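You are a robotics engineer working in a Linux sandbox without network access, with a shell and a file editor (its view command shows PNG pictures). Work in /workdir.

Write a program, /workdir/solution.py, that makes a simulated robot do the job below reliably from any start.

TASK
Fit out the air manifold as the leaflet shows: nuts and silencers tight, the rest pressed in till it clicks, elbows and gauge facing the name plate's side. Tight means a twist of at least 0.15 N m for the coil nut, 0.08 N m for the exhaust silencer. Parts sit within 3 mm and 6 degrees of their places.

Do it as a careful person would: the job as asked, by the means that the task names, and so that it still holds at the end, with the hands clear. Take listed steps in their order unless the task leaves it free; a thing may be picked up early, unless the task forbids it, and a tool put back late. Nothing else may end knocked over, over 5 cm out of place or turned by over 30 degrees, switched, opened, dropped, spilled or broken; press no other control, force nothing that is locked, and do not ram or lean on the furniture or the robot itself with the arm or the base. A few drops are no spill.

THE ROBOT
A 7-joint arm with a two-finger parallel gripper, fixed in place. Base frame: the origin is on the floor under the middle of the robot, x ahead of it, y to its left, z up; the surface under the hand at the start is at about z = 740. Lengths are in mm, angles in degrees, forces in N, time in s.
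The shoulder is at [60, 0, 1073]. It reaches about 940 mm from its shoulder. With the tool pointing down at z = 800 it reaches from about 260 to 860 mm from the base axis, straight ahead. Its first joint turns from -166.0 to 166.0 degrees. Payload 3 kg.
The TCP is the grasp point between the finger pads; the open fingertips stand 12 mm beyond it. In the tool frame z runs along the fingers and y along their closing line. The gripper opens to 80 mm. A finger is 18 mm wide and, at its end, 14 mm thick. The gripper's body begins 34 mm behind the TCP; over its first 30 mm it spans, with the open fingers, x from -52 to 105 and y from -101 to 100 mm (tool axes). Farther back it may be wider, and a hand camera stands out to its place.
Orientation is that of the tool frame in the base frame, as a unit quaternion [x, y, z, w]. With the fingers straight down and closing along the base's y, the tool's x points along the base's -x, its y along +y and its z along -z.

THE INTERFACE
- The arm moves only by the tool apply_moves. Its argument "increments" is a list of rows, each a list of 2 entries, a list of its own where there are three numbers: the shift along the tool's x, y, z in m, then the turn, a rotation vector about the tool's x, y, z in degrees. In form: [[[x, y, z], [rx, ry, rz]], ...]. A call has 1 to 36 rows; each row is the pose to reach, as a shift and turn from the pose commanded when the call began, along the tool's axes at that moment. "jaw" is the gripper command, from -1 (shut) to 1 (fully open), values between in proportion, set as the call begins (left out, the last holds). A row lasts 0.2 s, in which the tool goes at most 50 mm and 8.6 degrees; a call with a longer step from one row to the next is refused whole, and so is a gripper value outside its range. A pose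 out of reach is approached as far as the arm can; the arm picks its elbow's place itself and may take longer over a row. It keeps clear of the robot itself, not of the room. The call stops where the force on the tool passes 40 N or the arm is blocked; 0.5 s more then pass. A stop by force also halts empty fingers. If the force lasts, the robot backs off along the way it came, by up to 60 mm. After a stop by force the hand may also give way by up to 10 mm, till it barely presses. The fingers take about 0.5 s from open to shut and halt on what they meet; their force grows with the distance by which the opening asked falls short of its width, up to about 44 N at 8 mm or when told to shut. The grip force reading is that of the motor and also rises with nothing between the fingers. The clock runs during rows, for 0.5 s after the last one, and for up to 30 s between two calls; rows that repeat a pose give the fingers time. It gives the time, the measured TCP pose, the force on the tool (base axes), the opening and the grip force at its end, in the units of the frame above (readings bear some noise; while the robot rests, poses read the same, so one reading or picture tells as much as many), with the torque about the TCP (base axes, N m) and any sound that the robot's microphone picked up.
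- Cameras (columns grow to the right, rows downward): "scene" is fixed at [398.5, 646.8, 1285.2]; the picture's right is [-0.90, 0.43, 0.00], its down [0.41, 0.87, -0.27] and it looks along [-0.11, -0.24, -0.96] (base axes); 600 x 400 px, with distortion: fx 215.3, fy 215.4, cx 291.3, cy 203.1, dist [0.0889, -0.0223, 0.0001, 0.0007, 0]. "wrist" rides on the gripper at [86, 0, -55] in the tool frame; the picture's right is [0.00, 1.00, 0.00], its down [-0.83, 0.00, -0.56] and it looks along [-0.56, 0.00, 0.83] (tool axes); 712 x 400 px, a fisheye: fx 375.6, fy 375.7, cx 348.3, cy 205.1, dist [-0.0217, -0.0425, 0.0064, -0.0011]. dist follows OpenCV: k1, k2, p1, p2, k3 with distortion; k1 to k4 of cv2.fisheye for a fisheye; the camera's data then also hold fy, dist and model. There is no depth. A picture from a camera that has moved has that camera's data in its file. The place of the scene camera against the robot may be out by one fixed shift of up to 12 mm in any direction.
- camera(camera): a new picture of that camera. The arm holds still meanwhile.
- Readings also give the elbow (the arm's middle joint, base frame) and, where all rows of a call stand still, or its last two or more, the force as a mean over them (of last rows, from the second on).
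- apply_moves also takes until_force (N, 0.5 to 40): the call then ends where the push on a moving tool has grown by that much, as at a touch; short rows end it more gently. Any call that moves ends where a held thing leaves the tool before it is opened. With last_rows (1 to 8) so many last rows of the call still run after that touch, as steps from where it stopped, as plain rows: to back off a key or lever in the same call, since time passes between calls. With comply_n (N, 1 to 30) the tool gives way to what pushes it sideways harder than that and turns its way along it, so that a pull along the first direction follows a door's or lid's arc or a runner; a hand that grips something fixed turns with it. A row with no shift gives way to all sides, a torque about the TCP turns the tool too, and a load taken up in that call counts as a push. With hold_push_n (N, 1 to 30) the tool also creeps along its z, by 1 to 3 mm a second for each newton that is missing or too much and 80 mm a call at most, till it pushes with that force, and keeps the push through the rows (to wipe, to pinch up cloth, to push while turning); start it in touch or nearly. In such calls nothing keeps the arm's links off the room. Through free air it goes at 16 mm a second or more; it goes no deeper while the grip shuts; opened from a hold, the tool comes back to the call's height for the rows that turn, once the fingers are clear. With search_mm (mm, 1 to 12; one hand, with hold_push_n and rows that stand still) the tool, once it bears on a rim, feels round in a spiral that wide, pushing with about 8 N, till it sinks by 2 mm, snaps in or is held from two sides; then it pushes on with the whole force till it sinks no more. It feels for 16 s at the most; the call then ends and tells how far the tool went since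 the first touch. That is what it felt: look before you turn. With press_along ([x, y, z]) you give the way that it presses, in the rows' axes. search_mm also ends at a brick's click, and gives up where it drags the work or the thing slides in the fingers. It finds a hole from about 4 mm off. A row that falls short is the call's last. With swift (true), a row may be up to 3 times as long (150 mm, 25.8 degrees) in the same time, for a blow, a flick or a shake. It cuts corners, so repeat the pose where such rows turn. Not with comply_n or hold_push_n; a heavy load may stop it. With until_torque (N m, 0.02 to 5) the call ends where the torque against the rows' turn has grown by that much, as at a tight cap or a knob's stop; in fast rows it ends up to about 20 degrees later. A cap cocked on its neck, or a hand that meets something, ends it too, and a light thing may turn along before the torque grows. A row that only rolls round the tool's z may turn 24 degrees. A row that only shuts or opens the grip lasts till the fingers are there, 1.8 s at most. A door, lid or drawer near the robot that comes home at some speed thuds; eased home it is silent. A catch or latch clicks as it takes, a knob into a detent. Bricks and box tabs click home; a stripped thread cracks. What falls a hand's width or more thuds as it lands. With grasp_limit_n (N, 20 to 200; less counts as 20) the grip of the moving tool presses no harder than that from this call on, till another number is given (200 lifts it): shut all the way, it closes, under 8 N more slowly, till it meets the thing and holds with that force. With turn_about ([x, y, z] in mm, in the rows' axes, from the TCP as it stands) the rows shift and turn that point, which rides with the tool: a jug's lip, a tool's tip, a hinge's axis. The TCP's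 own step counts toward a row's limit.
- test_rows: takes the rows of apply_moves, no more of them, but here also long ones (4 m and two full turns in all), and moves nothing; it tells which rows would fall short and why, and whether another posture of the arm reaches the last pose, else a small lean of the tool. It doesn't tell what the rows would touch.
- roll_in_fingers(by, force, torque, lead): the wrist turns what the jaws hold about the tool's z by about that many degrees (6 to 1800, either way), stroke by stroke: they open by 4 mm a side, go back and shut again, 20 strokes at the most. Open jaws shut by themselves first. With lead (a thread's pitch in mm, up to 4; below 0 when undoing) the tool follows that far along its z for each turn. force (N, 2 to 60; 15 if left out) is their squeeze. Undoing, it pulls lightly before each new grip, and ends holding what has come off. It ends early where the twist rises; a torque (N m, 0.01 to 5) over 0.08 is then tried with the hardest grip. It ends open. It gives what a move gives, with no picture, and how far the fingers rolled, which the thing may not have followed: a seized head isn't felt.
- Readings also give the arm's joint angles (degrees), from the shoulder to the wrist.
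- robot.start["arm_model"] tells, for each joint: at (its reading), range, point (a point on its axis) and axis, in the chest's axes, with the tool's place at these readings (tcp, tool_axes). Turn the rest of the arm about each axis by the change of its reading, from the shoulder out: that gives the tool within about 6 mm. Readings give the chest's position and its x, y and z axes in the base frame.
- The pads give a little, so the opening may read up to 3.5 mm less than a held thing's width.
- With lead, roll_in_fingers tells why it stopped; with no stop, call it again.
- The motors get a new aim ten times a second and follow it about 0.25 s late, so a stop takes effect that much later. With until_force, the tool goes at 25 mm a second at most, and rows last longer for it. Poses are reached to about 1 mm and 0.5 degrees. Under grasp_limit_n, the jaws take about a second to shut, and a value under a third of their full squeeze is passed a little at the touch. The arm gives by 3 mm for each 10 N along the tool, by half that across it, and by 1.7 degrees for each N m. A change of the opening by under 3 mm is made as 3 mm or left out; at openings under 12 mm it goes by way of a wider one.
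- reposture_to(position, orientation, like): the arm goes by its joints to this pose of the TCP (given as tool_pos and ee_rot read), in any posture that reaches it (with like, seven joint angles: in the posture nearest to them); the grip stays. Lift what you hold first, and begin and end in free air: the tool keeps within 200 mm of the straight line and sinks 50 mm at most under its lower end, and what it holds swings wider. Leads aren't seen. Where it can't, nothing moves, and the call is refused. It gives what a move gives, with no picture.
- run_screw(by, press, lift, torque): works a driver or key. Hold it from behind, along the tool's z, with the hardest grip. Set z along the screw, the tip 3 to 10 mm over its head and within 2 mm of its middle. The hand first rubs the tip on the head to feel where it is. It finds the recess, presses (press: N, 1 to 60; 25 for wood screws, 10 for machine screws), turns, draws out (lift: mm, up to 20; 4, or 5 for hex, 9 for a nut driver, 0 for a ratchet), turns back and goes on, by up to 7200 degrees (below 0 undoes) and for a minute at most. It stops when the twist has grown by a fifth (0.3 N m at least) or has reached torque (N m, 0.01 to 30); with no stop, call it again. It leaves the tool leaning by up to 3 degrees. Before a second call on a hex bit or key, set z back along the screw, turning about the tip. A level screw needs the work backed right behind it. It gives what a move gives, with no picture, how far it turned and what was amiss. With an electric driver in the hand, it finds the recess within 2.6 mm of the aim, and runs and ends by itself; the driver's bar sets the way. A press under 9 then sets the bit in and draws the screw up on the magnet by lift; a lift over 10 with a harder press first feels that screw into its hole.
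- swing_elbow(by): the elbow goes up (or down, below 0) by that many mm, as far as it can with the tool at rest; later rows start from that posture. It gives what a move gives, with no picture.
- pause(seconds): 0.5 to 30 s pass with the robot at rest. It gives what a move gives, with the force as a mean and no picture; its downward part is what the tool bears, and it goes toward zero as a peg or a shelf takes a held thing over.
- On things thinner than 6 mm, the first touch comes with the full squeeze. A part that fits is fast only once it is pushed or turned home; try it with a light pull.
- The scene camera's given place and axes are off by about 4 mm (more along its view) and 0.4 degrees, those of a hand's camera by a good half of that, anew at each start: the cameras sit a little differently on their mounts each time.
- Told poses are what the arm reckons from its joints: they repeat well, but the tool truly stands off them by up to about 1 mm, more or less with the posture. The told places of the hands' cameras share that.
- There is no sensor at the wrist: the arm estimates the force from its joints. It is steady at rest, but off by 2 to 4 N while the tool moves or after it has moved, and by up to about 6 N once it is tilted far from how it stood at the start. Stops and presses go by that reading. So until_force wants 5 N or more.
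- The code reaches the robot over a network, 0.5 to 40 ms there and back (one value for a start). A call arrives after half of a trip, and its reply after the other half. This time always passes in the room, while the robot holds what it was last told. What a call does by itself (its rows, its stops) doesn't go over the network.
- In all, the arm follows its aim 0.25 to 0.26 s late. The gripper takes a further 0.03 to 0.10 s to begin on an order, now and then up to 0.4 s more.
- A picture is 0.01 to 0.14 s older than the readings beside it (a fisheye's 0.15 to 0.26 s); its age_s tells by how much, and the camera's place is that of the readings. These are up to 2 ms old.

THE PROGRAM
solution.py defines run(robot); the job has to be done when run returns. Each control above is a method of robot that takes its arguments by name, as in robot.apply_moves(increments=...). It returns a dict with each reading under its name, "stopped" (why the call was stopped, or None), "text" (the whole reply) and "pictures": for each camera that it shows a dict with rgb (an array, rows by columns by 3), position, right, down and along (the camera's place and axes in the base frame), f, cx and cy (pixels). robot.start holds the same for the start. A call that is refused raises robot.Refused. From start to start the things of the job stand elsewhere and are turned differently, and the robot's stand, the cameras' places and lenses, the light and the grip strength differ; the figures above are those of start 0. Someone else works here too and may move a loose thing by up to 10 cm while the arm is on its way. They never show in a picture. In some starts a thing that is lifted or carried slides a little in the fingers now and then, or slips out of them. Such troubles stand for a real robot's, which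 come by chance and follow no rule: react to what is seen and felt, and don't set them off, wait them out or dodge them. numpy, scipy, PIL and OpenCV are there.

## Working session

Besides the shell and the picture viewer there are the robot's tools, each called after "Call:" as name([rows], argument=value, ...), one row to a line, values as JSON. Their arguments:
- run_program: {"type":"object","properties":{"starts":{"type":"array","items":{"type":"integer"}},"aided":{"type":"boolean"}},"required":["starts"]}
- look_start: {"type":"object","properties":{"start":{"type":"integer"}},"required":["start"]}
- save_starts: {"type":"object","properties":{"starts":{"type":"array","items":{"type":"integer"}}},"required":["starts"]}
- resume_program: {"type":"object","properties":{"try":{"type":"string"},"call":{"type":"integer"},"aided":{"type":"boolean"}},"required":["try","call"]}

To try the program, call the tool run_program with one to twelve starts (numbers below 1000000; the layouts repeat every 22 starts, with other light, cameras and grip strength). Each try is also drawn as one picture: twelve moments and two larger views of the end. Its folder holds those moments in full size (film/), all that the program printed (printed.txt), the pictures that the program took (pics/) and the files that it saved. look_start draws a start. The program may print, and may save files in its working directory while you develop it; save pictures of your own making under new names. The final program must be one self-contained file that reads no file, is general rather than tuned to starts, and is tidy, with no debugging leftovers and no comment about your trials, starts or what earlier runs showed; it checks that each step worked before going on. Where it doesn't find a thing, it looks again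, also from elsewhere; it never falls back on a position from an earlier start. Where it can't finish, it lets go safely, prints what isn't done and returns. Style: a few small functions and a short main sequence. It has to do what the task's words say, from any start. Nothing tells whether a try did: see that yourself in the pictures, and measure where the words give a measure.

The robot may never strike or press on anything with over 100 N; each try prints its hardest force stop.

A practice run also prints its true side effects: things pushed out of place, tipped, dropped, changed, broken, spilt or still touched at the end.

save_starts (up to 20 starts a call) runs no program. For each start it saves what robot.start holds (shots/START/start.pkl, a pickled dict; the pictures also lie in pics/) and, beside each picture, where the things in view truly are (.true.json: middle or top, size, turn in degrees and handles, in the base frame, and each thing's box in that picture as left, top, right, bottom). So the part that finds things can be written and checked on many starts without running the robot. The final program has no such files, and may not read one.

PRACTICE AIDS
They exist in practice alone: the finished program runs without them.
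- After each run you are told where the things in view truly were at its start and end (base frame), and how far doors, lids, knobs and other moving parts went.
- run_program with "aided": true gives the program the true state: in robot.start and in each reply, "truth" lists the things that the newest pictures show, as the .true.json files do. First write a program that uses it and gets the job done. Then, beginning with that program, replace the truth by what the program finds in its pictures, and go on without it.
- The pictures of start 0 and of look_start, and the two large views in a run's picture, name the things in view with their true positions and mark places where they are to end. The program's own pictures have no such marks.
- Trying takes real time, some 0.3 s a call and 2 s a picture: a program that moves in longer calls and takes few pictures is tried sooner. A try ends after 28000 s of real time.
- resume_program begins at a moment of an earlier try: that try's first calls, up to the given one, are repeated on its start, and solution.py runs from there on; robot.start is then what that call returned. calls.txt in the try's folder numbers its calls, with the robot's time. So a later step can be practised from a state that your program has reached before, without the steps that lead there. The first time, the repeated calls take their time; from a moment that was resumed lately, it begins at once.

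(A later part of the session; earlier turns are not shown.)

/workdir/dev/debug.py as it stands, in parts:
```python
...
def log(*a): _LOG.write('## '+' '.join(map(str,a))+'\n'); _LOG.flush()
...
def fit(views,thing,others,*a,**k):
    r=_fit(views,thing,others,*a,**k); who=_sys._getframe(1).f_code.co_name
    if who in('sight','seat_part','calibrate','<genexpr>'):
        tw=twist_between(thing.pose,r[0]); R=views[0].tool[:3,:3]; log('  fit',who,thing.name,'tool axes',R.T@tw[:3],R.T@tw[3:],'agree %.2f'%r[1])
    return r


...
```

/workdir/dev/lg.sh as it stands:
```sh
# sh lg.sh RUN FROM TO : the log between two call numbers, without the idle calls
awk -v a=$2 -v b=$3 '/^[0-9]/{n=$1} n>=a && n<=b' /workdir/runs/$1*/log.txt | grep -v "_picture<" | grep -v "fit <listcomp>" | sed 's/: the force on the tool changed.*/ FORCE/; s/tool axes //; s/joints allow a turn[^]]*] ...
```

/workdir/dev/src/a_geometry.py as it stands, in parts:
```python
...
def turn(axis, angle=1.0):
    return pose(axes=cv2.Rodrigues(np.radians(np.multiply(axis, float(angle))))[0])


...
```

```bash
cd /workdir/dev; n=$(grep -n "MOVE plug" ../runs/017_start72/log.txt | head -1 | cut -d: -f1); sed -n "$n,\$p" ../runs/017_start72/log.txt | grep -v "_picture<\|swing<\|go_straight\|move<grip\|let_go\|move<take" | sed 's/: the force on the tool changed.*/ FORCE/; s/tool axes //' | cut -c1-170 | head -70
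```

```text
## MOVE plug [493.4  -1.5 753.1] -> plug rack [638.2 259.5 756. ] w 31 lean 30 -60 cost 13.4 cpu 109
## picture 597 take
##   make_out plug [493.4  -1.5 740.1] -> ('same', array([ 0.3,  1.2, -0. , -0. ,  0. , -0. ]))
## picture 606 sight
##   fit <genexpr> plug [-0.1 -0.2  0.1] [-0.  -0.3 -0.2] agree 0.86
##   fit <genexpr> plug [ 3.2 -0.2 -1.7] [-0.1 -0.1 -0.2] agree 0.85
##   fit <genexpr> plug [ 6.6 -0.2 -3.4] [-0.1  0.3 -0.2] agree 0.83
##   fit <genexpr> plug [-3.5 -0.2  2. ] [ 0.  -0.5 -0.3] agree 0.85
##   fit sight plug rack [ 0.1 -0.   0.1] [ 0.  0. -0.] agree 0.75
607 t1731.0 move<insert<stand_in_rack [640.8, 255.8, 786.3] F[-0.2, 2.0, -1.8] gap 30.7 q7 36 joints allow a turn about the tool's z of: [80.0, -250.0]
608 t1732.5 move<insert<stand_in_rack [641.2, 255.8, 773.8] F[0.1, 2.1, -1.1] gap 30.7 q7 36 joints allow a turn about the tool's z of: [80.0, -250.0]
## MOVE plug [641.5 259.6 765.6] -> block [500.8 467.9 787.7] w 26 lean 0 0 cost 1.3 cpu 111
## picture 615 take
##   make_out plug [641.5 259.6 756. ] -> ('same', array([-1.2,  0.2,  0.5, -0.2,  1.1, -0.3]))
## picture 623 sight
##   fit <genexpr> plug [-0.6 -0.2  0.3] [ 0.1 -0.2 -0.1] agree 0.76
##   fit <genexpr> plug [-0.8 -0.2 -1.3] [-0.  0. -0.] agree 0.37
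##   fit <genexpr> plug [-0.6 -0.2  1.5] [-0.1  0.5 -0. ] agree 0.29
##   fit <genexpr> plug [-0.7 -0.2  1.3] [-0.  -1.1 -0. ] agree 0.38
##   fit sight block [ 1.4 -0.1 -0. ] [-0.  -0.   0.2] agree 0.67
624 t1753.4 move<insert<seat_part [499.7, 466.4, 822.3] F[2.0, 0.7, 0.1] gap 25.4 q7 -4 joints allow a turn about the tool's z of: [150.0, -230.0]
625 t1754.9 move<insert<seat_part [500.2, 467.0, 816.9] F[2.0, -1.0, 3.2] gap 25.4 q7 -4 joints allow a turn about the tool's z of: [150.0, -230.0] | stopped in row 5 FOR
626 t1764.1 move<push<insert [499.8, 465.3, 814.4] F[2.6, -0.1, 1.5] gap 25.4 q7 -5 joints allow a turn about the tool's z of: [160.0, -240.0] | the tool went since the f
627 t1766.2 move<push<press_home [499.8, 465.5, 813.6] F[-2.7, -6.1, 17.7] gap 25.4 q7 -5 joints allow a turn about the tool's z of: [160.0, -240.0]
628 t1768.3 move<push<press_home [499.9, 465.9, 809.7] F[-3.6, -5.5, 25.5] gap 25.4 q7 -5 joints allow a turn about the tool's z of: [160.0, -240.0] | heard: snap
## picture 632 seat_part
##   fit seat_part plug [-0.2  0.1 -0.7] [-0.1 -1.  -0.3] agree 0.76
##   presence seat_part plug [0.69, 0.25]
## MOVE plug [385.5 301.3 753. ] -> plug rack [638.2 259.5 756. ] w 31 lean 30 -60 cost 15.7 cpu 115
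## picture 639 take
##   make_out plug [385.5 301.3 740. ] -> ('same', array([-0.6, -0.1, -0. ,  0. , -0. , -0.5]))
## picture 648 sight
##   fit <genexpr> plug [ 0.4 -0.6 -0.3] [-0.1 -0.2 -0.4] agree 0.85
##   fit <genexpr> plug [ 3.8 -0.6 -2.1] [-0.2  0.1 -0.4] agree 0.84
##   fit <genexpr> plug [ 7.2 -0.7 -3.8] [-0.2  0.6 -0.3] agree 0.80
##   fit <genexpr> plug [-3.  -0.6  1.4] [-0.1 -0.5 -0.4] agree 0.86
##   fit sight plug rack [ 0.3 -0.4  0.4] [ 0. -0. -0.] agree 0.86
649 t1801.7 move<insert<stand_in_rack [640.9, 256.7, 784.7] F[1.6, 2.5, -1.4] gap 30.7 q7 36 joints allow a turn about the tool's z of: [80.0, -250.0]
650 t1803.0 move<insert<stand_in_rack [641.0, 256.5, 779.8] F[1.3, 2.2, -1.2] gap 30.7 q7 36 joints allow a turn about the tool's z of: [80.0, -250.0] | stopped in row 4 
651 t1805.4 move<push<insert [641.1, 256.9, 773.2] F[1.4, 3.4, -2.4] gap 30.7 q7 36 joints allow a turn about the tool's z of: [80.0, -250.0] | the tool went since the fi
## MOVE plug [641.2 259.9 765.6] -> block [450.5 507.6 787.8] w 26 lean 0 0 cost 1.3 cpu 117
## picture 658 take
##   make_out plug [641.2 259.9 756. ] -> ('same', array([-0.7,  0.5,  0.3, -0.3,  1. , -0.3]))
## picture 666 sight
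##   fit <genexpr> plug [-0.1  0.   0.3] [-0.  0. -0.] agree 0.71
##   fit <genexpr> plug [-0.2  0.1 -1. ] [-0.   0.7  0. ] agree 0.33
##   fit <genexpr> plug [0.  0.  1.3] [0. 1. 0.] agree 0.25
##   fit <genexpr> plug [-0.3  0.1  1.4] [-0.2 -0.9  0.1] agree 0.33
##   fit sight block [ 1.4 -0.2 -0.2] [-0.   0.   0.2] agree 0.63
667 t1826.4 move<insert<seat_part [450.1, 506.2, 822.9] F[-0.5, 1.1, -0.1] gap 25.4 q7 1 joints allow a turn about the tool's z of: [150.0, -240.0]
668 t1827.9 move<insert<seat_part [450.4, 506.3, 817.3] F[1.7, 2.0, 2.1] gap 25.4 q7 1 joints allow a turn about the tool's z of: [150.0, -240.0] | stopped in row 5 FORCE
669 t1832.6 move<push<insert [448.3, 505.7, 816.9] F[1.4, 0.1, 3.4] gap 25.4 q7 2 joints allow a turn about the tool's z of: [150.0, -240.0] | the tool went since the fir
## Trying again: the plug did not go into its hole.
673 t1844.0 move<lay_down<free_the_hand [537.9, 41.3, 769.9] F[0.1, 0.5, 0.0] gap 25.4 q7 -164 joints allow a turn about the tool's z of: [330.0, -90.0]
## picture 679 look_down_at
##   make_out plug [534.1  42.  740.1] -> ('plug', array([533.4,  42.3, 757.1]), array([-0.,  0.,  1.]))
## MOVE plug [533.4  42.3 757.1] -> block [450.5 507.6 787.8] w 26 lean 0 0 cost 1.2 cpu 120
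## picture 683 take
##   make_out plug [533.4  42.3 740.1] -> ('same', array([-1.1,  0. ,  0. ,  0. ,  0. , -0. ]))
## picture 691 sight
##   fit <genexpr> plug [ 1.5 -0.1 -1.2] [0.  0.5 0.2] agree 0.71
##   fit <genexpr> plug [ 1.6 -0.   0.3] [-0.   0.7  0. ] agree 0.34
##   fit <genexpr> plug [ 1.6 -0.   0.1] [-0.   1.1  0. ] agree 0.24
##   fit <genexpr> plug [ 1.4 -0.1  0.4] [ 0.1  0.6 -0.1] agree 0.28
##   fit sight block [ 1.3 -0.3  0.2] [-0.  -0.   0.2] agree 0.64
692 t1876.6 move<insert<seat_part [451.4, 507.4, 820.6] F[1.8, 0.3, -1.1] gap 26.0 q7 0 joints allow a turn about the tool's z of: [150.0, -240.0]
693 t1878.0 move<insert<seat_part [451.7, 508.5, 815.9] F[0.4, 0.8, 1.2] gap 26.0 q7 0 joints allow a turn about the tool's z of: [150.0, -240.0] | stopped in row 5 FORCE
694 t1882.7 move<push<insert [450.5, 506.4, 815.1] F[2.0, 0.2, 3.2] gap 26.0 q7 1 joints allow a turn about the tool's z of: [150.0, -240.0] | the tool went since the fir
## Trying again: the plug did not go into its hole.
698 t1892.3 move<lay_down<free_the_hand [533.0, 181.9, 769.2] F[2.7, -0.5, 1.8] gap 26.0 q7 -33 joints allow a turn about the tool's z of: [190.0, -220.0]
```

```bash
cd /workdir/dev && cat > lg.sh <<'E'
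# sh lg.sh RUN FROM TO [width] : the log between two call numbers, without the idle calls
awk -v a=$2 -v b=$3 '/^[0-9]/{n=$1} n>=a && n<=b' /workdir/runs/$1*/log.txt | grep -v "_picture<" | grep -v "fit <genexpr>" | sed 's/: the force on the tool changed.*/ FORCE/; s/tool axes //; s/joints allow a turn[^]]*]//; s/the twist at the wrist //; s/the tool went since the first touch/went/; s/; the commanded pose is now the measured one//; s/array//g' | cut -c1-${4:-190}
E
for s in 66 68 72 80; do echo == $s; sh lg.sh 017_start$s 560 2000 230 | grep "push<insert\|press_home" | cut -d' ' -f1,3- | sed 's/move<push<//; s/q7 [-0-9]*//' | head -9; done; grep -A8 "search_mm" ../runs/017_start72/calls.txt | head -12 | cut -c1-300
```

```text
== 66
655 insert [505.4, 364.8, 814.6] F[0.1, 1.0, 2.7] gap 25.5   | went: [0.3, 0.6, -1.4] | stopped in row 8: it sank and bears again, or is held from two sides
681 insert [504.7, 363.4, 813.5] F[0.0, 2.9, 1.5] gap 26.0   | went: [0.5, 0.6, -1.5] | stopped in row 8: it sank and bears again, or is held from two sides
706 insert [506.6, 366.4, 813.4] F[-1.6, 1.2, 2.6] gap 26.0   | went: [0.8, 1.0, -1.2] | stopped in row 8: it sank and bears again, or is held from two sides
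731 insert [506.2, 366.3, 813.4] F[1.2, 2.6, 0.0] gap 26.0   | went: [-0.1, 0.7, -1.3] | stopped in row 8: it sank and bears again, or is held from two sides
756 insert [502.3, 363.4, 816.2] F[1.4, 1.9, 0.8] gap 26.0   | went: [-2.9, 0.4, 0.5] | stopped in row 8: it sank and bears again, or is held from two sides
781 insert [503.3, 363.7, 815.0] F[0.6, 2.6, 0.3] gap 26.0   | went: [-1.5, 1.1, -0.4] | stopped in row 8: it sank and bears again, or is held from two sides
806 insert [502.9, 362.3, 813.0] F[1.3, 1.6, -0.7] gap 26.0   | went: [-1.8, -0.6, -1.8] | stopped in row 8: it sank and bears again, or is held from two sides
807 press_home [503.4, 362.4, 808.7] F[-5.2, -3.1, 18.0] gap 26.0   | heard: snap
852 insert [459.1, 410.5, 813.4] F[0.8, 1.9, 2.4] gap 26.0   | went: [-0.1, 1.2, -1.2] | stopped in row 8: it sank and bears again, or is held from two sides
== 68
601 insert [607.6, 117.5, 816.9] F[1.4, -0.4, 0.2] gap 25.4   | went: [-1.8, -2.2, 1.2] | stopped in row 8: it sank and bears again, or is held from two sides
626 insert [608.7, 119.4, 813.4] F[0.9, 0.4, -0.3] gap 25.5   | went: [-1.8, -0.4, -1.7] | stopped in row 8: it sank and bears again, or is held from two sides
627 press_home [609.2, 119.7, 809.4] F[-4.9, -0.6, 18.4] gap 25.6   | heard: snap
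== 72
626 insert [499.8, 465.3, 814.4] F[2.6, -0.1, 1.5] gap 25.4   | went: [-0.5, -1.3, -1.7] | stopped in row 8: it sank and bears again, or is held from two sides
627 press_home [499.8, 465.5, 813.6] F[-2.7, -6.1, 17.7] gap 25.4  
628 press_home [499.9, 465.9, 809.7] F[-3.6, -5.5, 25.5] gap 25.4   | heard: snap
651 insert [641.1, 256.9, 773.2] F[1.4, 3.4, -2.4] gap 30.7   | went: [0.1, 0.4, -6.9] | stopped in row 8: it sank and bears again, or is held from two sides
669 insert [448.3, 505.7, 816.9] F[1.4, 0.1, 3.4] gap 25.4   | went: [-1.6, -0.4, 0.7] | stopped in row 8: it sank and bears again, or is held from two sides
694 insert [450.5, 506.4, 815.1] F[2.0, 0.2, 3.2] gap 26.0   | went: [-0.9, -1.7, -0.3] | stopped in row 8: it sank and bears again, or is held from two sides
719 insert [450.5, 505.0, 815.8] F[0.3, 0.8, 3.8] gap 26.0   | went: [-0.6, -2.4, 0.6] | stopped in row 8: it sank and bears again, or is held from two sides
744 insert [450.2, 505.4, 814.6] F[-0.1, -0.9, 2.9] gap 26.0   | went: [1.4, 0.5, -0.1] | stopped in row 8: it sank and bears again, or is held from two sides
772 insert [450.7, 505.2, 815.3] F[2.0, 1.0, 2.6] gap 26.0   | went: [1.0, -1.4, -0.2] | stopped in row 8: it sank and bears again, or is held from two sides
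== 80
563 insert [644.3, 509.4, 816.2] F[0.4, -1.0, 3.4] gap 26.0   | went: [-1.5, -1.9, 0.5] | stopped in row 8: it sank and bears again, or is held from two sides
```

```bash
cd /workdir/dev; wc -l src/*.py; cat src/i_job.py
```

```text
   70 src/a_geometry.py
  124 src/b_shapes.py
  281 src/c_view.py
   80 src/d_parts.py
  125 src/e_arm.py
   88 src/f_room.py
  138 src/g_plan.py
  178 src/h_bench.py
  267 src/i_job.py
 1351 total
# ---------------------------------------------------------------- choosing the next move

# The leaflet's steps: each part and its seat on the block.
STEPS = ([("silencer", shift(*at)) for at in EXHAUSTS]
         + [("coil", shift(*at)) for at in STEMS]
         + [("nut", shift(*at, 32)) for at in STEMS]
         + [("plug", shift(x, y + 31, 14)) for x, y in STEMS]
         + [("elbow", shift(*at)) for at in PORTS[0:6:2]]
         + [("cap", shift(*at)) for at in PORTS[1:6:2]]
         + [("gauge", shift(*PORTS[6]))])


def is_urgent(bench, part):
    """Whether a part lies on the block, or so near it that the hand will hardly get at it when its turn comes."""
    block, last = bench.scenery["block"], max(k for k, (kind, _) in enumerate(STEPS) if kind == part.name)
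    offset = abs(carry(inv(block.pose), part.centre())[:2])
    if (offset < (134, 42)).all() or (offset > (220, 170)).any():
        return offset[0] < 134 and offset[1] < 42
    room = Room([*bench.scenery.values()] + [Thing(kind, SHAPES[kind], block.pose @ seat) for kind, seat in STEPS[:last]])
    grips = ((posture(tool), width) for tool, _, _, width in islice(skewed_grips(part), 650))
    return last > len(bench.fitted) and not any(q is not None and room.gaps(q, w + PLAY)[1:].min() > 8 for q, w in grips)


def best_move(bench, kind, seat, whim):
    """The first move of the shortest route for any part of a kind; but what is or will be in the way goes first."""
    parts = [part for part in bench.loose if part.name == kind]
    urgent = [part for part in bench.loose if whim < 5 and is_urgent(bench, part)]
    near = [other for other in bench.loose if any(0 < norm(other.centre() - part.centre()) < 130 for part in parts)]
    planners = {part: Planner(part, seat, bench.room(part), bench.scenery, lambda: whim * bench.chance.random())
                for part in parts + urgent + near}
    for candidates, route in [*product([[part for part in urgent if part in parts]], ROUTES), (urgent, ASIDE),
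                              *product([parts], ROUTES), (parts, ASIDE), (near, ASIDE)]:
        moves = list(filter(None, (planners[part].first_move(part, route) for part in candidates)))
        if moves:
            return min(moves, key=lambda move: move.cost + min(move.part.blur, 600) / 30)
    return None


def next_move(bench, kind, seat, whim):
    """The best next move, planned on a close look at the part that it moves; `whim` lets chance into the choice."""
    for _ in range(8):
        if all(part.name != kind for part in bench.loose):
            bench.search(20)
        parts = [part for part in bench.loose if part.name == kind]
        move = best_move(bench, kind, bench.scenery["block"].pose @ seat, whim)
        doubtful = move.part if move else max(parts, key=attrgetter("blur"), default=None)
        if not doubtful or doubtful.blur <= 260:
            break
        bench.take_stock(bench.look_down_at(doubtful.centre()), doubtful)
        doubtful.blur = min(doubtful.blur, 260)
    if not move:
        raise Trouble(f"no {kind} can be brought to its seat" if parts else f"no {kind} was found")
    return move


# ---------------------------------------------------------------- handling the parts

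# How far above its seat a part meets the rim of its hole, and where it comes to bear before it is made fast.
ENTRY = {"silencer": (5, 4.3), "coil": (41, 0), "nut": (9, 7.5), "plug": (8, 1.5),
         "elbow": (14, 1.6), "cap": (14, 1.6), "gauge": (14, 1.6)}
PITCH = 1.2


def bearing(move):
    return ENTRY[move.part.name][1] if move.host.name == "block" else 0


def take(bench, move):
    """Checks from just above that the part still lies there, and grips it."""
    arm, part, planned = bench.arm, move.part, move.source @ move.grasp
    before, opening = part.pose, min(move.width + 40, 80)
    bench.travel(links(bench.room().open_above(posture(planned), planned[2, 3] + 35, opening))[1], opening)
    bench.take_stock(bench.look(), part)
    if part not in bench.loose:
        raise Trouble(f"the {part.name} does not lie as it did")
    source = part.pose @ inv(before) @ move.source
    tool = pose((source @ move.grasp)[:3, 3], planned[:3, :3])
    if part.name not in ROUND or abs(source[2, 2]) < 0.9:
        tool = nudged(tool, twist_between(move.source, source) * (0, 0, 0, 0, 0, 1))
    if np.isinf(bench.room(part).cost(tool, move.width + PLAY)):
        raise Trouble(f"there is no room to grip the {part.name}")
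    arm.move(raised(tool, arm.aim[2, 3] - tool[2, 3]), jaw=(move.width + PLAY) / 40 - 1)
    part.blur = np.inf
    if not arm.move(tool, step=5, until_force=7) and arm.tool[2, 3] > tool[2, 3] + 4:
        raise Trouble(f"the hand met something on its way to the {part.name}")
    arm.grip(0)
    if arm.gap < 5 or move.host.name != "table" and not -4 < arm.gap - move.width < 2:
        arm.grip(move.width + PLAY)
        raise Trouble(f"the {part.name} was not gripped as meant")
    bench.loose.remove(part)
    arm.held = part.at(inv(nudged(tool, twist_between(tool, arm.tool) * (1, 1, 1, 0, 0, 0))) @ source)


def sight(bench, move):
    """Sees from just above where the hole lies and how the part sits in the fingers; gives the part's goal."""
    view, host, held = bench.look(), move.host, bench.arm.held
    T, agreement = max((fit([view], held.at(raised(view.tool @ held.pose, -slide)), bench.things(),
                            (1.5, 0.5, 1, 0.5, 3, 0.5), (6, 4, 2, 2), view.tool[:3, :3]) for slide in (0, 4, 8, -4)),
                       key=itemgetter(1))
    if agreement < 0.2:
        raise Trouble(f"the {held.name} does not sit in the fingers as meant")
    held.pose = inv(view.tool) @ T
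    seen, agreement = fit([view], host, bench.things(host) + [held.at(T)], (1.5, 1.5, 0.7, 0.05, 0.05, 0.4), (6, 4, 2, 2))
    if agreement < 0.15:
        host.blur = np.inf
        raise Trouble(f"the {host.name} is not where it was")
    return seen @ inv(host.pose) @ move.goal


def insert(bench, move):
    """Lowers the held part into its hole, feeling round for it if it bears on the rim; gives the part's goal."""
    arm, rim = bench.arm, ENTRY[move.part.name][0]
    bench.travel(raised(move.goal @ inv(arm.held.pose), rim + 10))
    goal = sight(bench, move)
    tool = goal @ inv(arm.held.pose)
    if np.isinf(bench.room().cost(raised(tool, 1), arm.gap)):
        raise Trouble(f"there is no room to set the {move.part.name} in")
    arm.move(raised(tool, rim + 5), still=1)
    arm.heard = ""
    arm.move(raised(tool, -2 if move.host.name == "block" else 1), step=3, until_force=6)
    if arm.tool[2, 3] > tool[2, 3] + bearing(move) + 3.5:
        arm.push(10, search_mm=5)
    if arm.tool[2, 3] > tool[2, 3] + bearing(move) + 3.5:
        raise Trouble(f"the {move.part.name} did not go into its hole")
    return goal


def press_home(arm):
    for force in (18, 26, 30, 30, None):
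        if "snap" in arm.heard or "click" in arm.heard:
            return
        if force is None:
            raise Trouble(f"the {arm.held.name} did not click")
        arm.push(force)


def screw_tight(arm, move, goal):
    """Turns stroke by stroke till the twist is reached, with the hand following the part down its thread."""
    kind, seated = move.part.name, goal @ inv(arm.held.pose)
    seated = hand_pose(np.r_[goal[:2, 3], seated[2, 3]], heading(-seated[:3, 0]))
    arm.held = None
    for stroke in range(1, 60):
        reply = arm.note(arm.robot.roll_in_fingers(by=STROKE, force=45, lead=PITCH, torque=TWISTS[kind]))
        if "rose to the torque" in reply["text"]:
            return
        if arm.gap < move.width:
            break
        arm.move(raised(seated, max(bearing(move) - stroke * STROKE / 360 * PITCH, 0)))
    raise Trouble(f"the {kind} did not take its thread")


def let_go(arm, width):
    """Opens the jaws a little and lifts the hand straight off."""
    arm.held = None
    if arm.gap < width + 3:
        arm.grip(width + RELEASE)
    arm.move(raised(arm.aim, 45), step=10)


def seat_part(bench, move):
    """Puts the held part on the block, makes it fast, and checks in a picture that it sits there."""
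    arm, kind = bench.arm, move.part.name
    goal = insert(bench, move)
    if kind in TWISTS:
        screw_tight(arm, move, goal)
    elif kind != "coil":
        press_home(arm)
    let_go(arm, move.width)
    view, part = bench.look(), move.part.at(goal)
    part.pose, _ = fit([view], part, bench.things(), (0.5, 0.5, 3, 1, 1, 5), (6, 4, 2, 2))
    if presence(view, part, bench.things())[0] < 0.15:
        raise Trouble(f"the {kind} is not in its seat")
    bench.fitted.append(part.at(move.goal))


def stand_in_rack(bench, move):
    goal = insert(bench, move)
    bench.loose.append(replace(move.part, pose=goal, blur=0))
    let_go(bench.arm, move.width)


def lay_down(bench, tool):
    """Sets the held part on the table from a tool pose."""
    arm = bench.arm
    bench.travel(raised(tool, 15))
    arm.move(tool, step=3, until_force=6)
    bench.loose.append(arm.held.at(arm.tool @ arm.held.pose))
    let_go(arm, arm.gap)


def free_the_hand(bench):
    """Lays a part that is still held down where there is room."""
    arm = bench.arm
    if arm.held and arm.gap >= 4:
        room, part = bench.room(), arm.held.at(arm.tool @ arm.held.pose)
        tools = [resting(part.name, part.pose, yaw, spot + drop * Z).pose @ inv(arm.held.pose) for drop in (1, 8, 16, 30)
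                 for spot in free_spots(room, bench.scenery["table"], part.centre()) for yaw in range(0, 360, 30)]
        lay_down(bench, min(tools, key=lambda T: room.cost(T, arm.gap + RELEASE) + T[2, 3] / 2 + bench.chance.random()))
    arm.held = None


def recover(bench, move):
    """Makes up for what went wrong in the last move, if anything: frees the hand and finds what has gone astray."""
    free_the_hand(bench)
    if move and move.part.name in bench.missing():
        bench.suspect(bench.arm.tool[:3, 3])
        if move.host.name != "table" and norm((bench.arm.tool - move.goal @ move.grasp)[:2, 3]) < 10:
            part = replace(move.part, pose=raised(move.goal, bearing(move)), blur=0)
            bench.loose.append(part)
            bench.take_stock(bench.look_down_at(part.centre()), part)
    for name in SLABS:
        if bench.scenery[name].blur:
            bench.locate(name)
    bench.search(6)


# ---------------------------------------------------------------- the job

def get_bearings(bench):
    for offset in (0, 13):
        try:
            return bench.survey(offset)
        except Trouble as trouble:
            print(f"Looking again: {trouble}.")
    raise Trouble("the bench could not be made out")


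def fit_part(bench, kind, seat):
    """Brings a part of a kind to a seat, move by move, looking and planning anew after each move and each mishap."""
    move, whim = None, 0
    while whim < 12:
        try:
            recover(bench, move)
            move = next_move(bench, kind, seat, whim)
            take(bench, move)
            if move.host.name == "block":
                return seat_part(bench, move)
            if move.host.name == "table":
                lay_down(bench, move.goal @ inv(bench.arm.held.pose))
            else:
                stand_in_rack(bench, move)
            whim += 0.3
        except (Trouble, bench.arm.robot.Refused) as trouble:
            print(f"Trying again: {trouble}.")
            whim += 0.3 if isinstance(trouble, Slip) else 1
    raise Trouble(f"the {kind} could not be fitted")


def withdraw(bench):
    try:
        free_the_hand(bench)
    except (Trouble, bench.arm.robot.Refused) as trouble:
        print(f"Letting go here: {trouble}.")
        let_go(bench.arm, bench.arm.gap)
    bench.arm.move(raised(bench.arm.aim, 80))


def run(robot):
    bench = Bench(Arm(robot))
    try:
        get_bearings(bench)
        for kind, seat in STEPS:
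            fit_part(bench, kind, seat)
        print("The manifold is fitted out.")
    except (Trouble, robot.Refused) as trouble:
        print(f"Stopped: {trouble}. Not fitted: {', '.join(kind for kind, _ in STEPS[len(bench.fitted):])}.")
    withdraw(bench)
```

```bash
cd /workdir/dev; cat src/h_bench.py src/e_arm.py
```

```text
# ---------------------------------------------------------------- knowing the bench

COUNTS = Counter(silencer=2, coil=3, nut=3, plug=3, elbow=3, cap=3, gauge=1)
SLABS = {"block": ((268, 84), 34), "rack": ((220, 130), 20), "plug rack": ((190, 50), 16)}


def sweep(arm, offset):
    """Pictures of the whole table from high up, along two arcs."""
    pictures = []
    arm.move(raised(arm.aim, max(980 - arm.aim[2, 3], 0)))
    for radius, lean, azimuths in ((400, -20, range(110, -51, -32)), (560, 0, range(-45, 112, 26))):
        for azimuth in np.add(azimuths, offset):
            tool = hand_pose(carry(pose(SHOULDER) @ turn(Z, azimuth), (radius, 0, 30)), azimuth, lean)
            arm.swing(posture(tool @ pose(-MOUNT[:3, 3])))
            pictures.append(arm.picture())
    return pictures


def find_table(views):
    """The table, with its y pointing away from the robot, and the room that the leaflet takes on it."""
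    table, sheet = (Thing(name, SCENERY[name], np.eye(4)) for name in ("table", "leaflet"))
    table.pose = find_slab(views, table, (1200, 700), TABLE_TOP, [])
    table.pose = table.pose @ turn(Z, 180 * (table.pose[:2, 1] @ table.pose[:2, 3] < 0))
    table.pose, _ = fit(views, table, [], (20, 20, 0.01, 0.01, 0.01, 2), (12, 8, 5, 3))
    sheet.pose, agreement = fit(views, sheet.at(find_leaflet(views, table)), [], (10, 10, 0.01, 0.01, 0.01, 3), (8, 5, 3))
    if agreement < 0.1:
        raise Trouble("the leaflet was not found")
    return {"table": table, "leaflet": replace(sheet, solids=SCENERY["leaflet's room"])}


def find_fixture(views, name, scenery):
    """The block or a rack, roughly, by its colour."""
    slab, (size, height) = Thing(name, SCENERY[name], np.eye(4)), SLABS[name]
    others = [thing for thing in scenery.values() if thing.name not in (name, "table")]
    return slab.at(find_slab(views, slab, size, TABLE_TOP + height, others, scenery["table"]))


def fit_fixture(views, slab, others, fix=None):
    """The exact pose of the block or a rack, turned the right way round by its holes."""
    fits = [fit(views, slab.at(slab.pose @ turn(Z, yaw)), others, (5, 5, 0.01, 0.01, 0.01, 3), (16, 10, 5, 3, 2), fix=fix)
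            for yaw in (0, 180)]
    T, agreement = max(fits, key=itemgetter(1))
    if agreement < 0.3:
        raise Trouble(f"the {slab.name} was not found")
    return T


class Bench:
    """What is known of the things on the table, and the ways to look at them and to move among them."""

    def __init__(self, arm):
        self.arm, self.fix, self.tint = arm, np.eye(4), None
        self.scenery, self.fitted, self.loose = {}, [], []
        self.spots = self.doubt = None  # places on the table, and how badly each needs a look
        self.chance = np.random.default_rng(0)

    def things(self, but=None):
        return [thing for thing in [*self.scenery.values(), *self.fitted, *self.loose] if thing is not but]

    def room(self, but=None):
        return Room(self.things(but) + [Thing("room", SURROUNDINGS, self.scenery["table"].pose)])

    def travel(self, goal, opening=None):
        """Lifts the hand clear, sets the jaws, swings it over and lowers it to a pose."""
        arm, room, joints = self.arm, self.room(), posture(goal)
        if joints is None:
            raise Trouble("a place is out of reach")
        for _ in range(6):
            way = room.way(arm.joints, joints, opening or arm.gap, arm.held and arm.held.corners())
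            if way[0] is arm.joints:
                break
            self.go_straight(raised(arm.aim, links(way[0])[1][2, 3] - arm.aim[2, 3]), step=20)
        if opening and abs(opening - arm.gap) > 3:
            arm.grip(opening)
        for joints in way[1:]:
            arm.swing(joints)
        self.go_straight(goal, step=10, until_force=10)

    def go_straight(self, goal, **options):
        if norm(twist_between(self.arm.aim, goal)) > 1 and not self.arm.move(goal, **options):
            raise Trouble("the hand met something")

    def look(self):
        return View(self.arm.picture(), self.arm.gap, self.fix, self.tint)

    def look_down_at(self, place, distance=200, azimuth=None):
        """A picture of a place from above, if wished with the camera looking towards an azimuth."""
        room, options = self.room(), []
        for az, lean, far in product(range(0, 360, 20), (-34, -20, -5, 10), (0, 50, 100)):
            tool = hand_pose(place, az, lean) @ pose(-MOUNT[:3, 3] - (distance + far) * MOUNT[:3, 2])
            wish = 0 if azimuth is None else (wrapped(az - azimuth) / 30) ** 2
            q = posture(tool)
            if q is not None:
                options.append((strain(q) + wish + ((lean + 30) / 25) ** 2 + far / 25, tool, q))
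        for _, tool, q in sorted(options, key=first):
            if room.is_open(q, 80, margin=22):
                self.travel(tool, 80)
                return self.look()
        raise Trouble("a place can't be looked at")

    def survey(self, offset):
        """Finds the scenery and the parts."""
        pictures = sweep(self.arm, offset)
        self.tint = table_shade(np.vstack([p["rgb"][::4, ::4] for p in pictures]), (0.14, 0.05),
                                (0.12, 0.1, 0.08, 0.06, 0.05, 0.04, 0.04, 0.04))[:2]
        views = [View(picture, self.arm.gap, self.fix, self.tint) for picture in pictures]
        self.scenery = find_table(views)
        for name in SLABS:
            self.scenery[name] = find_fixture(views, name, self.scenery)
        views = self.calibrate(views)
        views = [self.locate("rack"), self.locate("plug rack")] + views
        spots = carry(self.scenery["table"].pose, [(x, y, 10) for x in range(-560, 561, 35) for y in range(-315, 316, 35)])
        free = self.room().distances(np.pad(spots + 40 * Z, ((0, 0), (0, 1)))).min(0) > 0
        self.spots = spots[free & (norm(spots - SHOULDER, axis=1) < 1020)]
        self.doubt = np.ones(len(self.spots))
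        for view in views:
            self.take_stock(view)
        self.search(12)

    def calibrate(self, views):
        """Looks at the block from all sides, and fits both its pose and the camera's seat; gives all views so far."""
        rough = self.scenery["block"].pose
        close = [self.look_down_at(carry(rough, (x, 0, 0)), 170, heading(rough[:, 0]) + yaw)
                 for x, yaw in ((-60, 0), (0, 90), (60, 180), (0, 270))]
        block = self.scenery["block"] = find_fixture(close, "block", self.scenery)
        block.pose = fit_fixture(close, block, self.things(block), self.fix)
        block.pose, _ = fit(close + views, block, self.things(block), (3, 3, 0.3, 0.02, 0.02, 1), (12, 6, 3, 2, 2), fix=self.fix)
        self.fix = inv(close[0].told) @ close[0].camera
        return close + views

    def locate(self, name):
        """Fits the pose of a rack or the block in a picture from above, which it gives."""
        slab = self.scenery[name]
        view = self.look_down_at(slab.pose[:3, 3], 230)
        before, slab.pose = slab.pose, find_fixture([view], name, self.scenery).pose
        try:
            slab.pose, slab.blur = fit_fixture([view], slab, self.things(slab)), 0
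        finally:
            for part in self.fitted if name == "block" else ():
                part.pose = slab.pose @ inv(before) @ part.pose
        return view

    def suspect(self, place):
        """Notes that a part may lie unseen about a place."""
        self.doubt += 3 * np.exp(-(norm((self.spots - place)[:, :2], axis=1) / 130) ** 2)

    def take_stock(self, view, target=None):
        """Brings the loose parts up to date with a picture: drops those that are gone, adds new and clearer ones."""
        for part in list(self.loose):
            gain, share = presence(view, part, self.things(part))
            blur = blur_of(view, part, share)
            if part is target or share > 0.6 and (blur < 0.8 * part.blur or blur < 450 and gain < 0.4):
                self.loose.remove(part)
                floor = part.centre()
                floor[2] = max(floor[2] - trace(floor, self.scenery.values(), -Z)[0], TABLE_TOP)
                self.loose += filter(None, [make_out(view, floor, self.things(), part)])
                if part not in self.loose:
                    self.suspect(floor)
        self.loose += find_parts(view, self.things())
        ranges = norm(self.spots - view.eye, axis=1)
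        seen = view.shows(view.project(self.spots))
        seen &= view.trace(self.things(), (self.spots - view.eye) / ranges[:, None])[0] > ranges - 45
        self.doubt[seen] = np.minimum(self.doubt, (ranges / 550) ** 2)[seen]

    def missing(self):
        return COUNTS - Counter(part.name for part in self.fitted + self.loose)

    def search(self, looks):
        """Looks where a look is most needed, till all the parts are known."""
        for _ in range(looks):
            if not self.missing():
                return
            nearness = np.exp(-(norm(self.spots[:, None] - self.spots, axis=2) / 70) ** 2)
            k = np.argmax(nearness @ self.doubt ** 2)
            self.doubt = self.doubt * (1 - 0.8 * nearness[k]) + 0.02
            self.take_stock(self.look_down_at(self.spots[k], 230, self.chance.uniform(0, 360)))


# ---------------------------------------------------------------- the arm

SHOULDER = np.array([60.0, 0.0, 1073.0])
UPPER, FORE = np.array([82.5, 0.0, 316.0]), np.array([-82.5, 0.0, 384.0])
WRIST_OFFSET, TOOL_LENGTH = 88.0, 207.0
LIMITS = np.array([[-164, 164], [-99, 99], [-164, 164], [22, 174], [-164, 164], [-33, 179], [-209, 119]], float)


def links(q):
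    """The poses of the forearm's end and of the tool at the joint angles q."""
    elbow = pose(SHOULDER) @ turn(Z, q[0]) @ turn(Y, q[1]) @ turn(Z, q[2]) @ pose(UPPER) @ turn(Y, q[3])
    wrist = elbow @ pose(FORE) @ turn(Z, q[4])
    return wrist, wrist @ turn(Y, q[5]) @ shift(-WRIST_OFFSET) @ turn(Z, q[6]) @ shift(z=TOOL_LENGTH)


def spun(vectors, axis, angles):
    """Each row of vectors turned about the y (1) or z (2) axis by its own angle in radians."""
    i, j = (axis + 1) % 3, (axis + 2) % 3
    out, c, s = np.array(vectors), np.cos(angles), np.sin(angles)
    out[..., i], out[..., j] = c * vectors[..., i] - s * vectors[..., j], s * vectors[..., i] + c * vectors[..., j]
    return out


def postures(tool):
    """All sets of joint angles that put the tool there, one for each degree of the last joint."""
    q7 = np.radians(np.arange(*LIMITS[6]))
    axes = spun(np.repeat(tool[:3, None, :3], len(q7), 1), 2, q7)
    reach = tool[:3, 3] - TOOL_LENGTH * tool[:3, 2] - SHOULDER + WRIST_OFFSET * axes[..., 0].T
    bend = ((reach ** 2).sum(1) - UPPER @ UPPER - FORE @ FORE) / (2 * norm(UPPER) * norm(FORE))
    q4 = np.radians(angle_between(UPPER, FORE)) + np.arccos(np.clip(bend, -1, 1))
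    in_forearm = spun(np.tile(UPPER, (len(q7), 1)), 1, -q4) + FORE
    in_wrist = np.einsum("ni,inj->nj", reach, axes)
    sine = -in_wrist[:, 1] / in_forearm[:, 0]
    ok = np.tile(np.flatnonzero((abs(bend) < 1) & (abs(sine) < 1)), 2)
    q4, q7, q5 = q4[ok], q7[ok], np.arcsin(sine[ok])
    q5[len(ok) // 2:] = np.pi - q5[len(ok) // 2:]
    q6 = np.arctan2(in_forearm[ok, 0] * np.cos(q5), in_forearm[ok, 2]) - np.arctan2(in_wrist[ok, 0], in_wrist[ok, 2])
    R = spun(spun(spun(axes[:, ok], 1, q6), 2, q5), 1, q4)
    q = np.degrees([np.arctan2(R[1, :, 2], R[0, :, 2]), np.arccos(np.clip(R[2, :, 2], -1, 1)),
                    np.arctan2(R[2, :, 1], -R[2, :, 0]), q4, q5, q6, q7]).T
    q = np.vstack([q, q * (1, -1, 1, 1, 1, 1, 1) + (180, 0, 180, 0, 0, 0, 0)])
    q[:, :6] = wrapped(q[:, :6])
    return q[joint_room(q).min(1) > 3]


def joint_room(q):
    return np.minimum(q - LIMITS[:, 0], LIMITS[:, 1] - q)


def strain(q):
    """How awkward a posture is: near a joint's end, or with the elbow swung aside."""
    return 3 * np.exp(-joint_room(q) / 10).sum(-1) + (q[..., 2] / 40) ** 2 + (q[..., 4] / 120) ** 2


def posture(tool, near=None):
    """The easiest posture for a tool pose, or the one nearest to `near`; None if it is out of reach."""
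    q = postures(tool)
    q = q[abs(q[:, 2]) < 75]
    if not len(q):
        return None
    return q[np.argmin(strain(q) + (0 if near is None else (((q - near) / 15) ** 2).sum(1)))]


def hand_pose(place, azimuth, lean=0.0):
    """Fingers down with the camera looking towards `azimuth`; a positive lean lowers the camera."""
    return pose(place) @ turn(Z, azimuth) @ turn(Y, 180 - lean)


class Trouble(Exception):
    """A step that did not work out."""


class Slip(Trouble):
    """A part that has left the fingers."""


class Arm:
    """The robot's controls, in terms of poses. `tool` is the measured pose, `aim` the commanded one."""

    def __init__(self, robot):
        self.robot, self.heard = robot, ""
        self.held = None  # a part, with its pose in the tool's frame
        self.note(robot.start)

    def note(self, reply, aim=None):
        self.tool = pose(reply["tool_pos"], Rotation.from_quat(reply["ee_rot"]).as_matrix())
        followed = aim is not None and not reply.get("stopped") and norm(twist_between(aim, self.tool)) < 2.5
        self.aim = aim if followed else self.tool
        self.joints, self.gap = np.array(reply["joint angles"]), reply["finger_gap"]
        self.heard += "".join(line for line in reply.get("text", "").splitlines() if line.startswith("heard"))
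        if self.held and self.gap < 4:
            raise Slip(f"the {self.held.name} slipped out of the fingers")
        return reply

    def move(self, goal, step=30.0, still=0, **options):
        """Goes straight to a pose; tells whether nothing stopped it."""
        twist = twist_between(self.aim, goal)
        count = min(int(max(norm(twist[:3]) / step, norm(twist[3:]) / 8)) + 1, 36 - still)
        stations = [nudged(self.aim, twist * (k + 1) / count) for k in range(count)] + [goal] * still
        rows = [twist_between(np.eye(4), inv(self.aim) @ T) for T in stations]
        reply = self.robot.apply_moves(increments=[[(r[:3] / 1000).tolist(), r[3:].tolist()] for r in rows], **options)
        return not self.note(reply, None if "hold_push_n" in options else goal)["stopped"]

    def swing(self, joints):
        """Goes to a posture by the joints, in stages that stay close to the even way there."""
        count = int(abs((joints - self.joints) / (60, 60, 60, 60, 80, 80, 170)).max()) + 1
        for q in np.linspace(self.joints, joints, count + 1)[1:]:
            T = links(q)[1]
            reply = self.robot.reposture_to(position=T[:3, 3].tolist(), like=q.tolist(),
                                            orientation=Rotation.from_matrix(T[:3, :3]).as_quat().tolist())
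            if self.note(reply, T)["stopped"]:
                raise Trouble("the arm was stopped on its way")

    def grip(self, opening):
        self.move(self.aim, jaw=min(opening, 80) / 40 - 1)

    def push(self, force, **options):
        """Presses straight down."""
        self.move(self.aim, still=7, hold_push_n=force, press_along=(-self.aim[2, :3]).tolist(), **options)

    def picture(self):
        self.note(self.robot.pause(seconds=0.5), self.aim)
        return self.robot.camera(camera="wrist")["pictures"]["wrist"]
```

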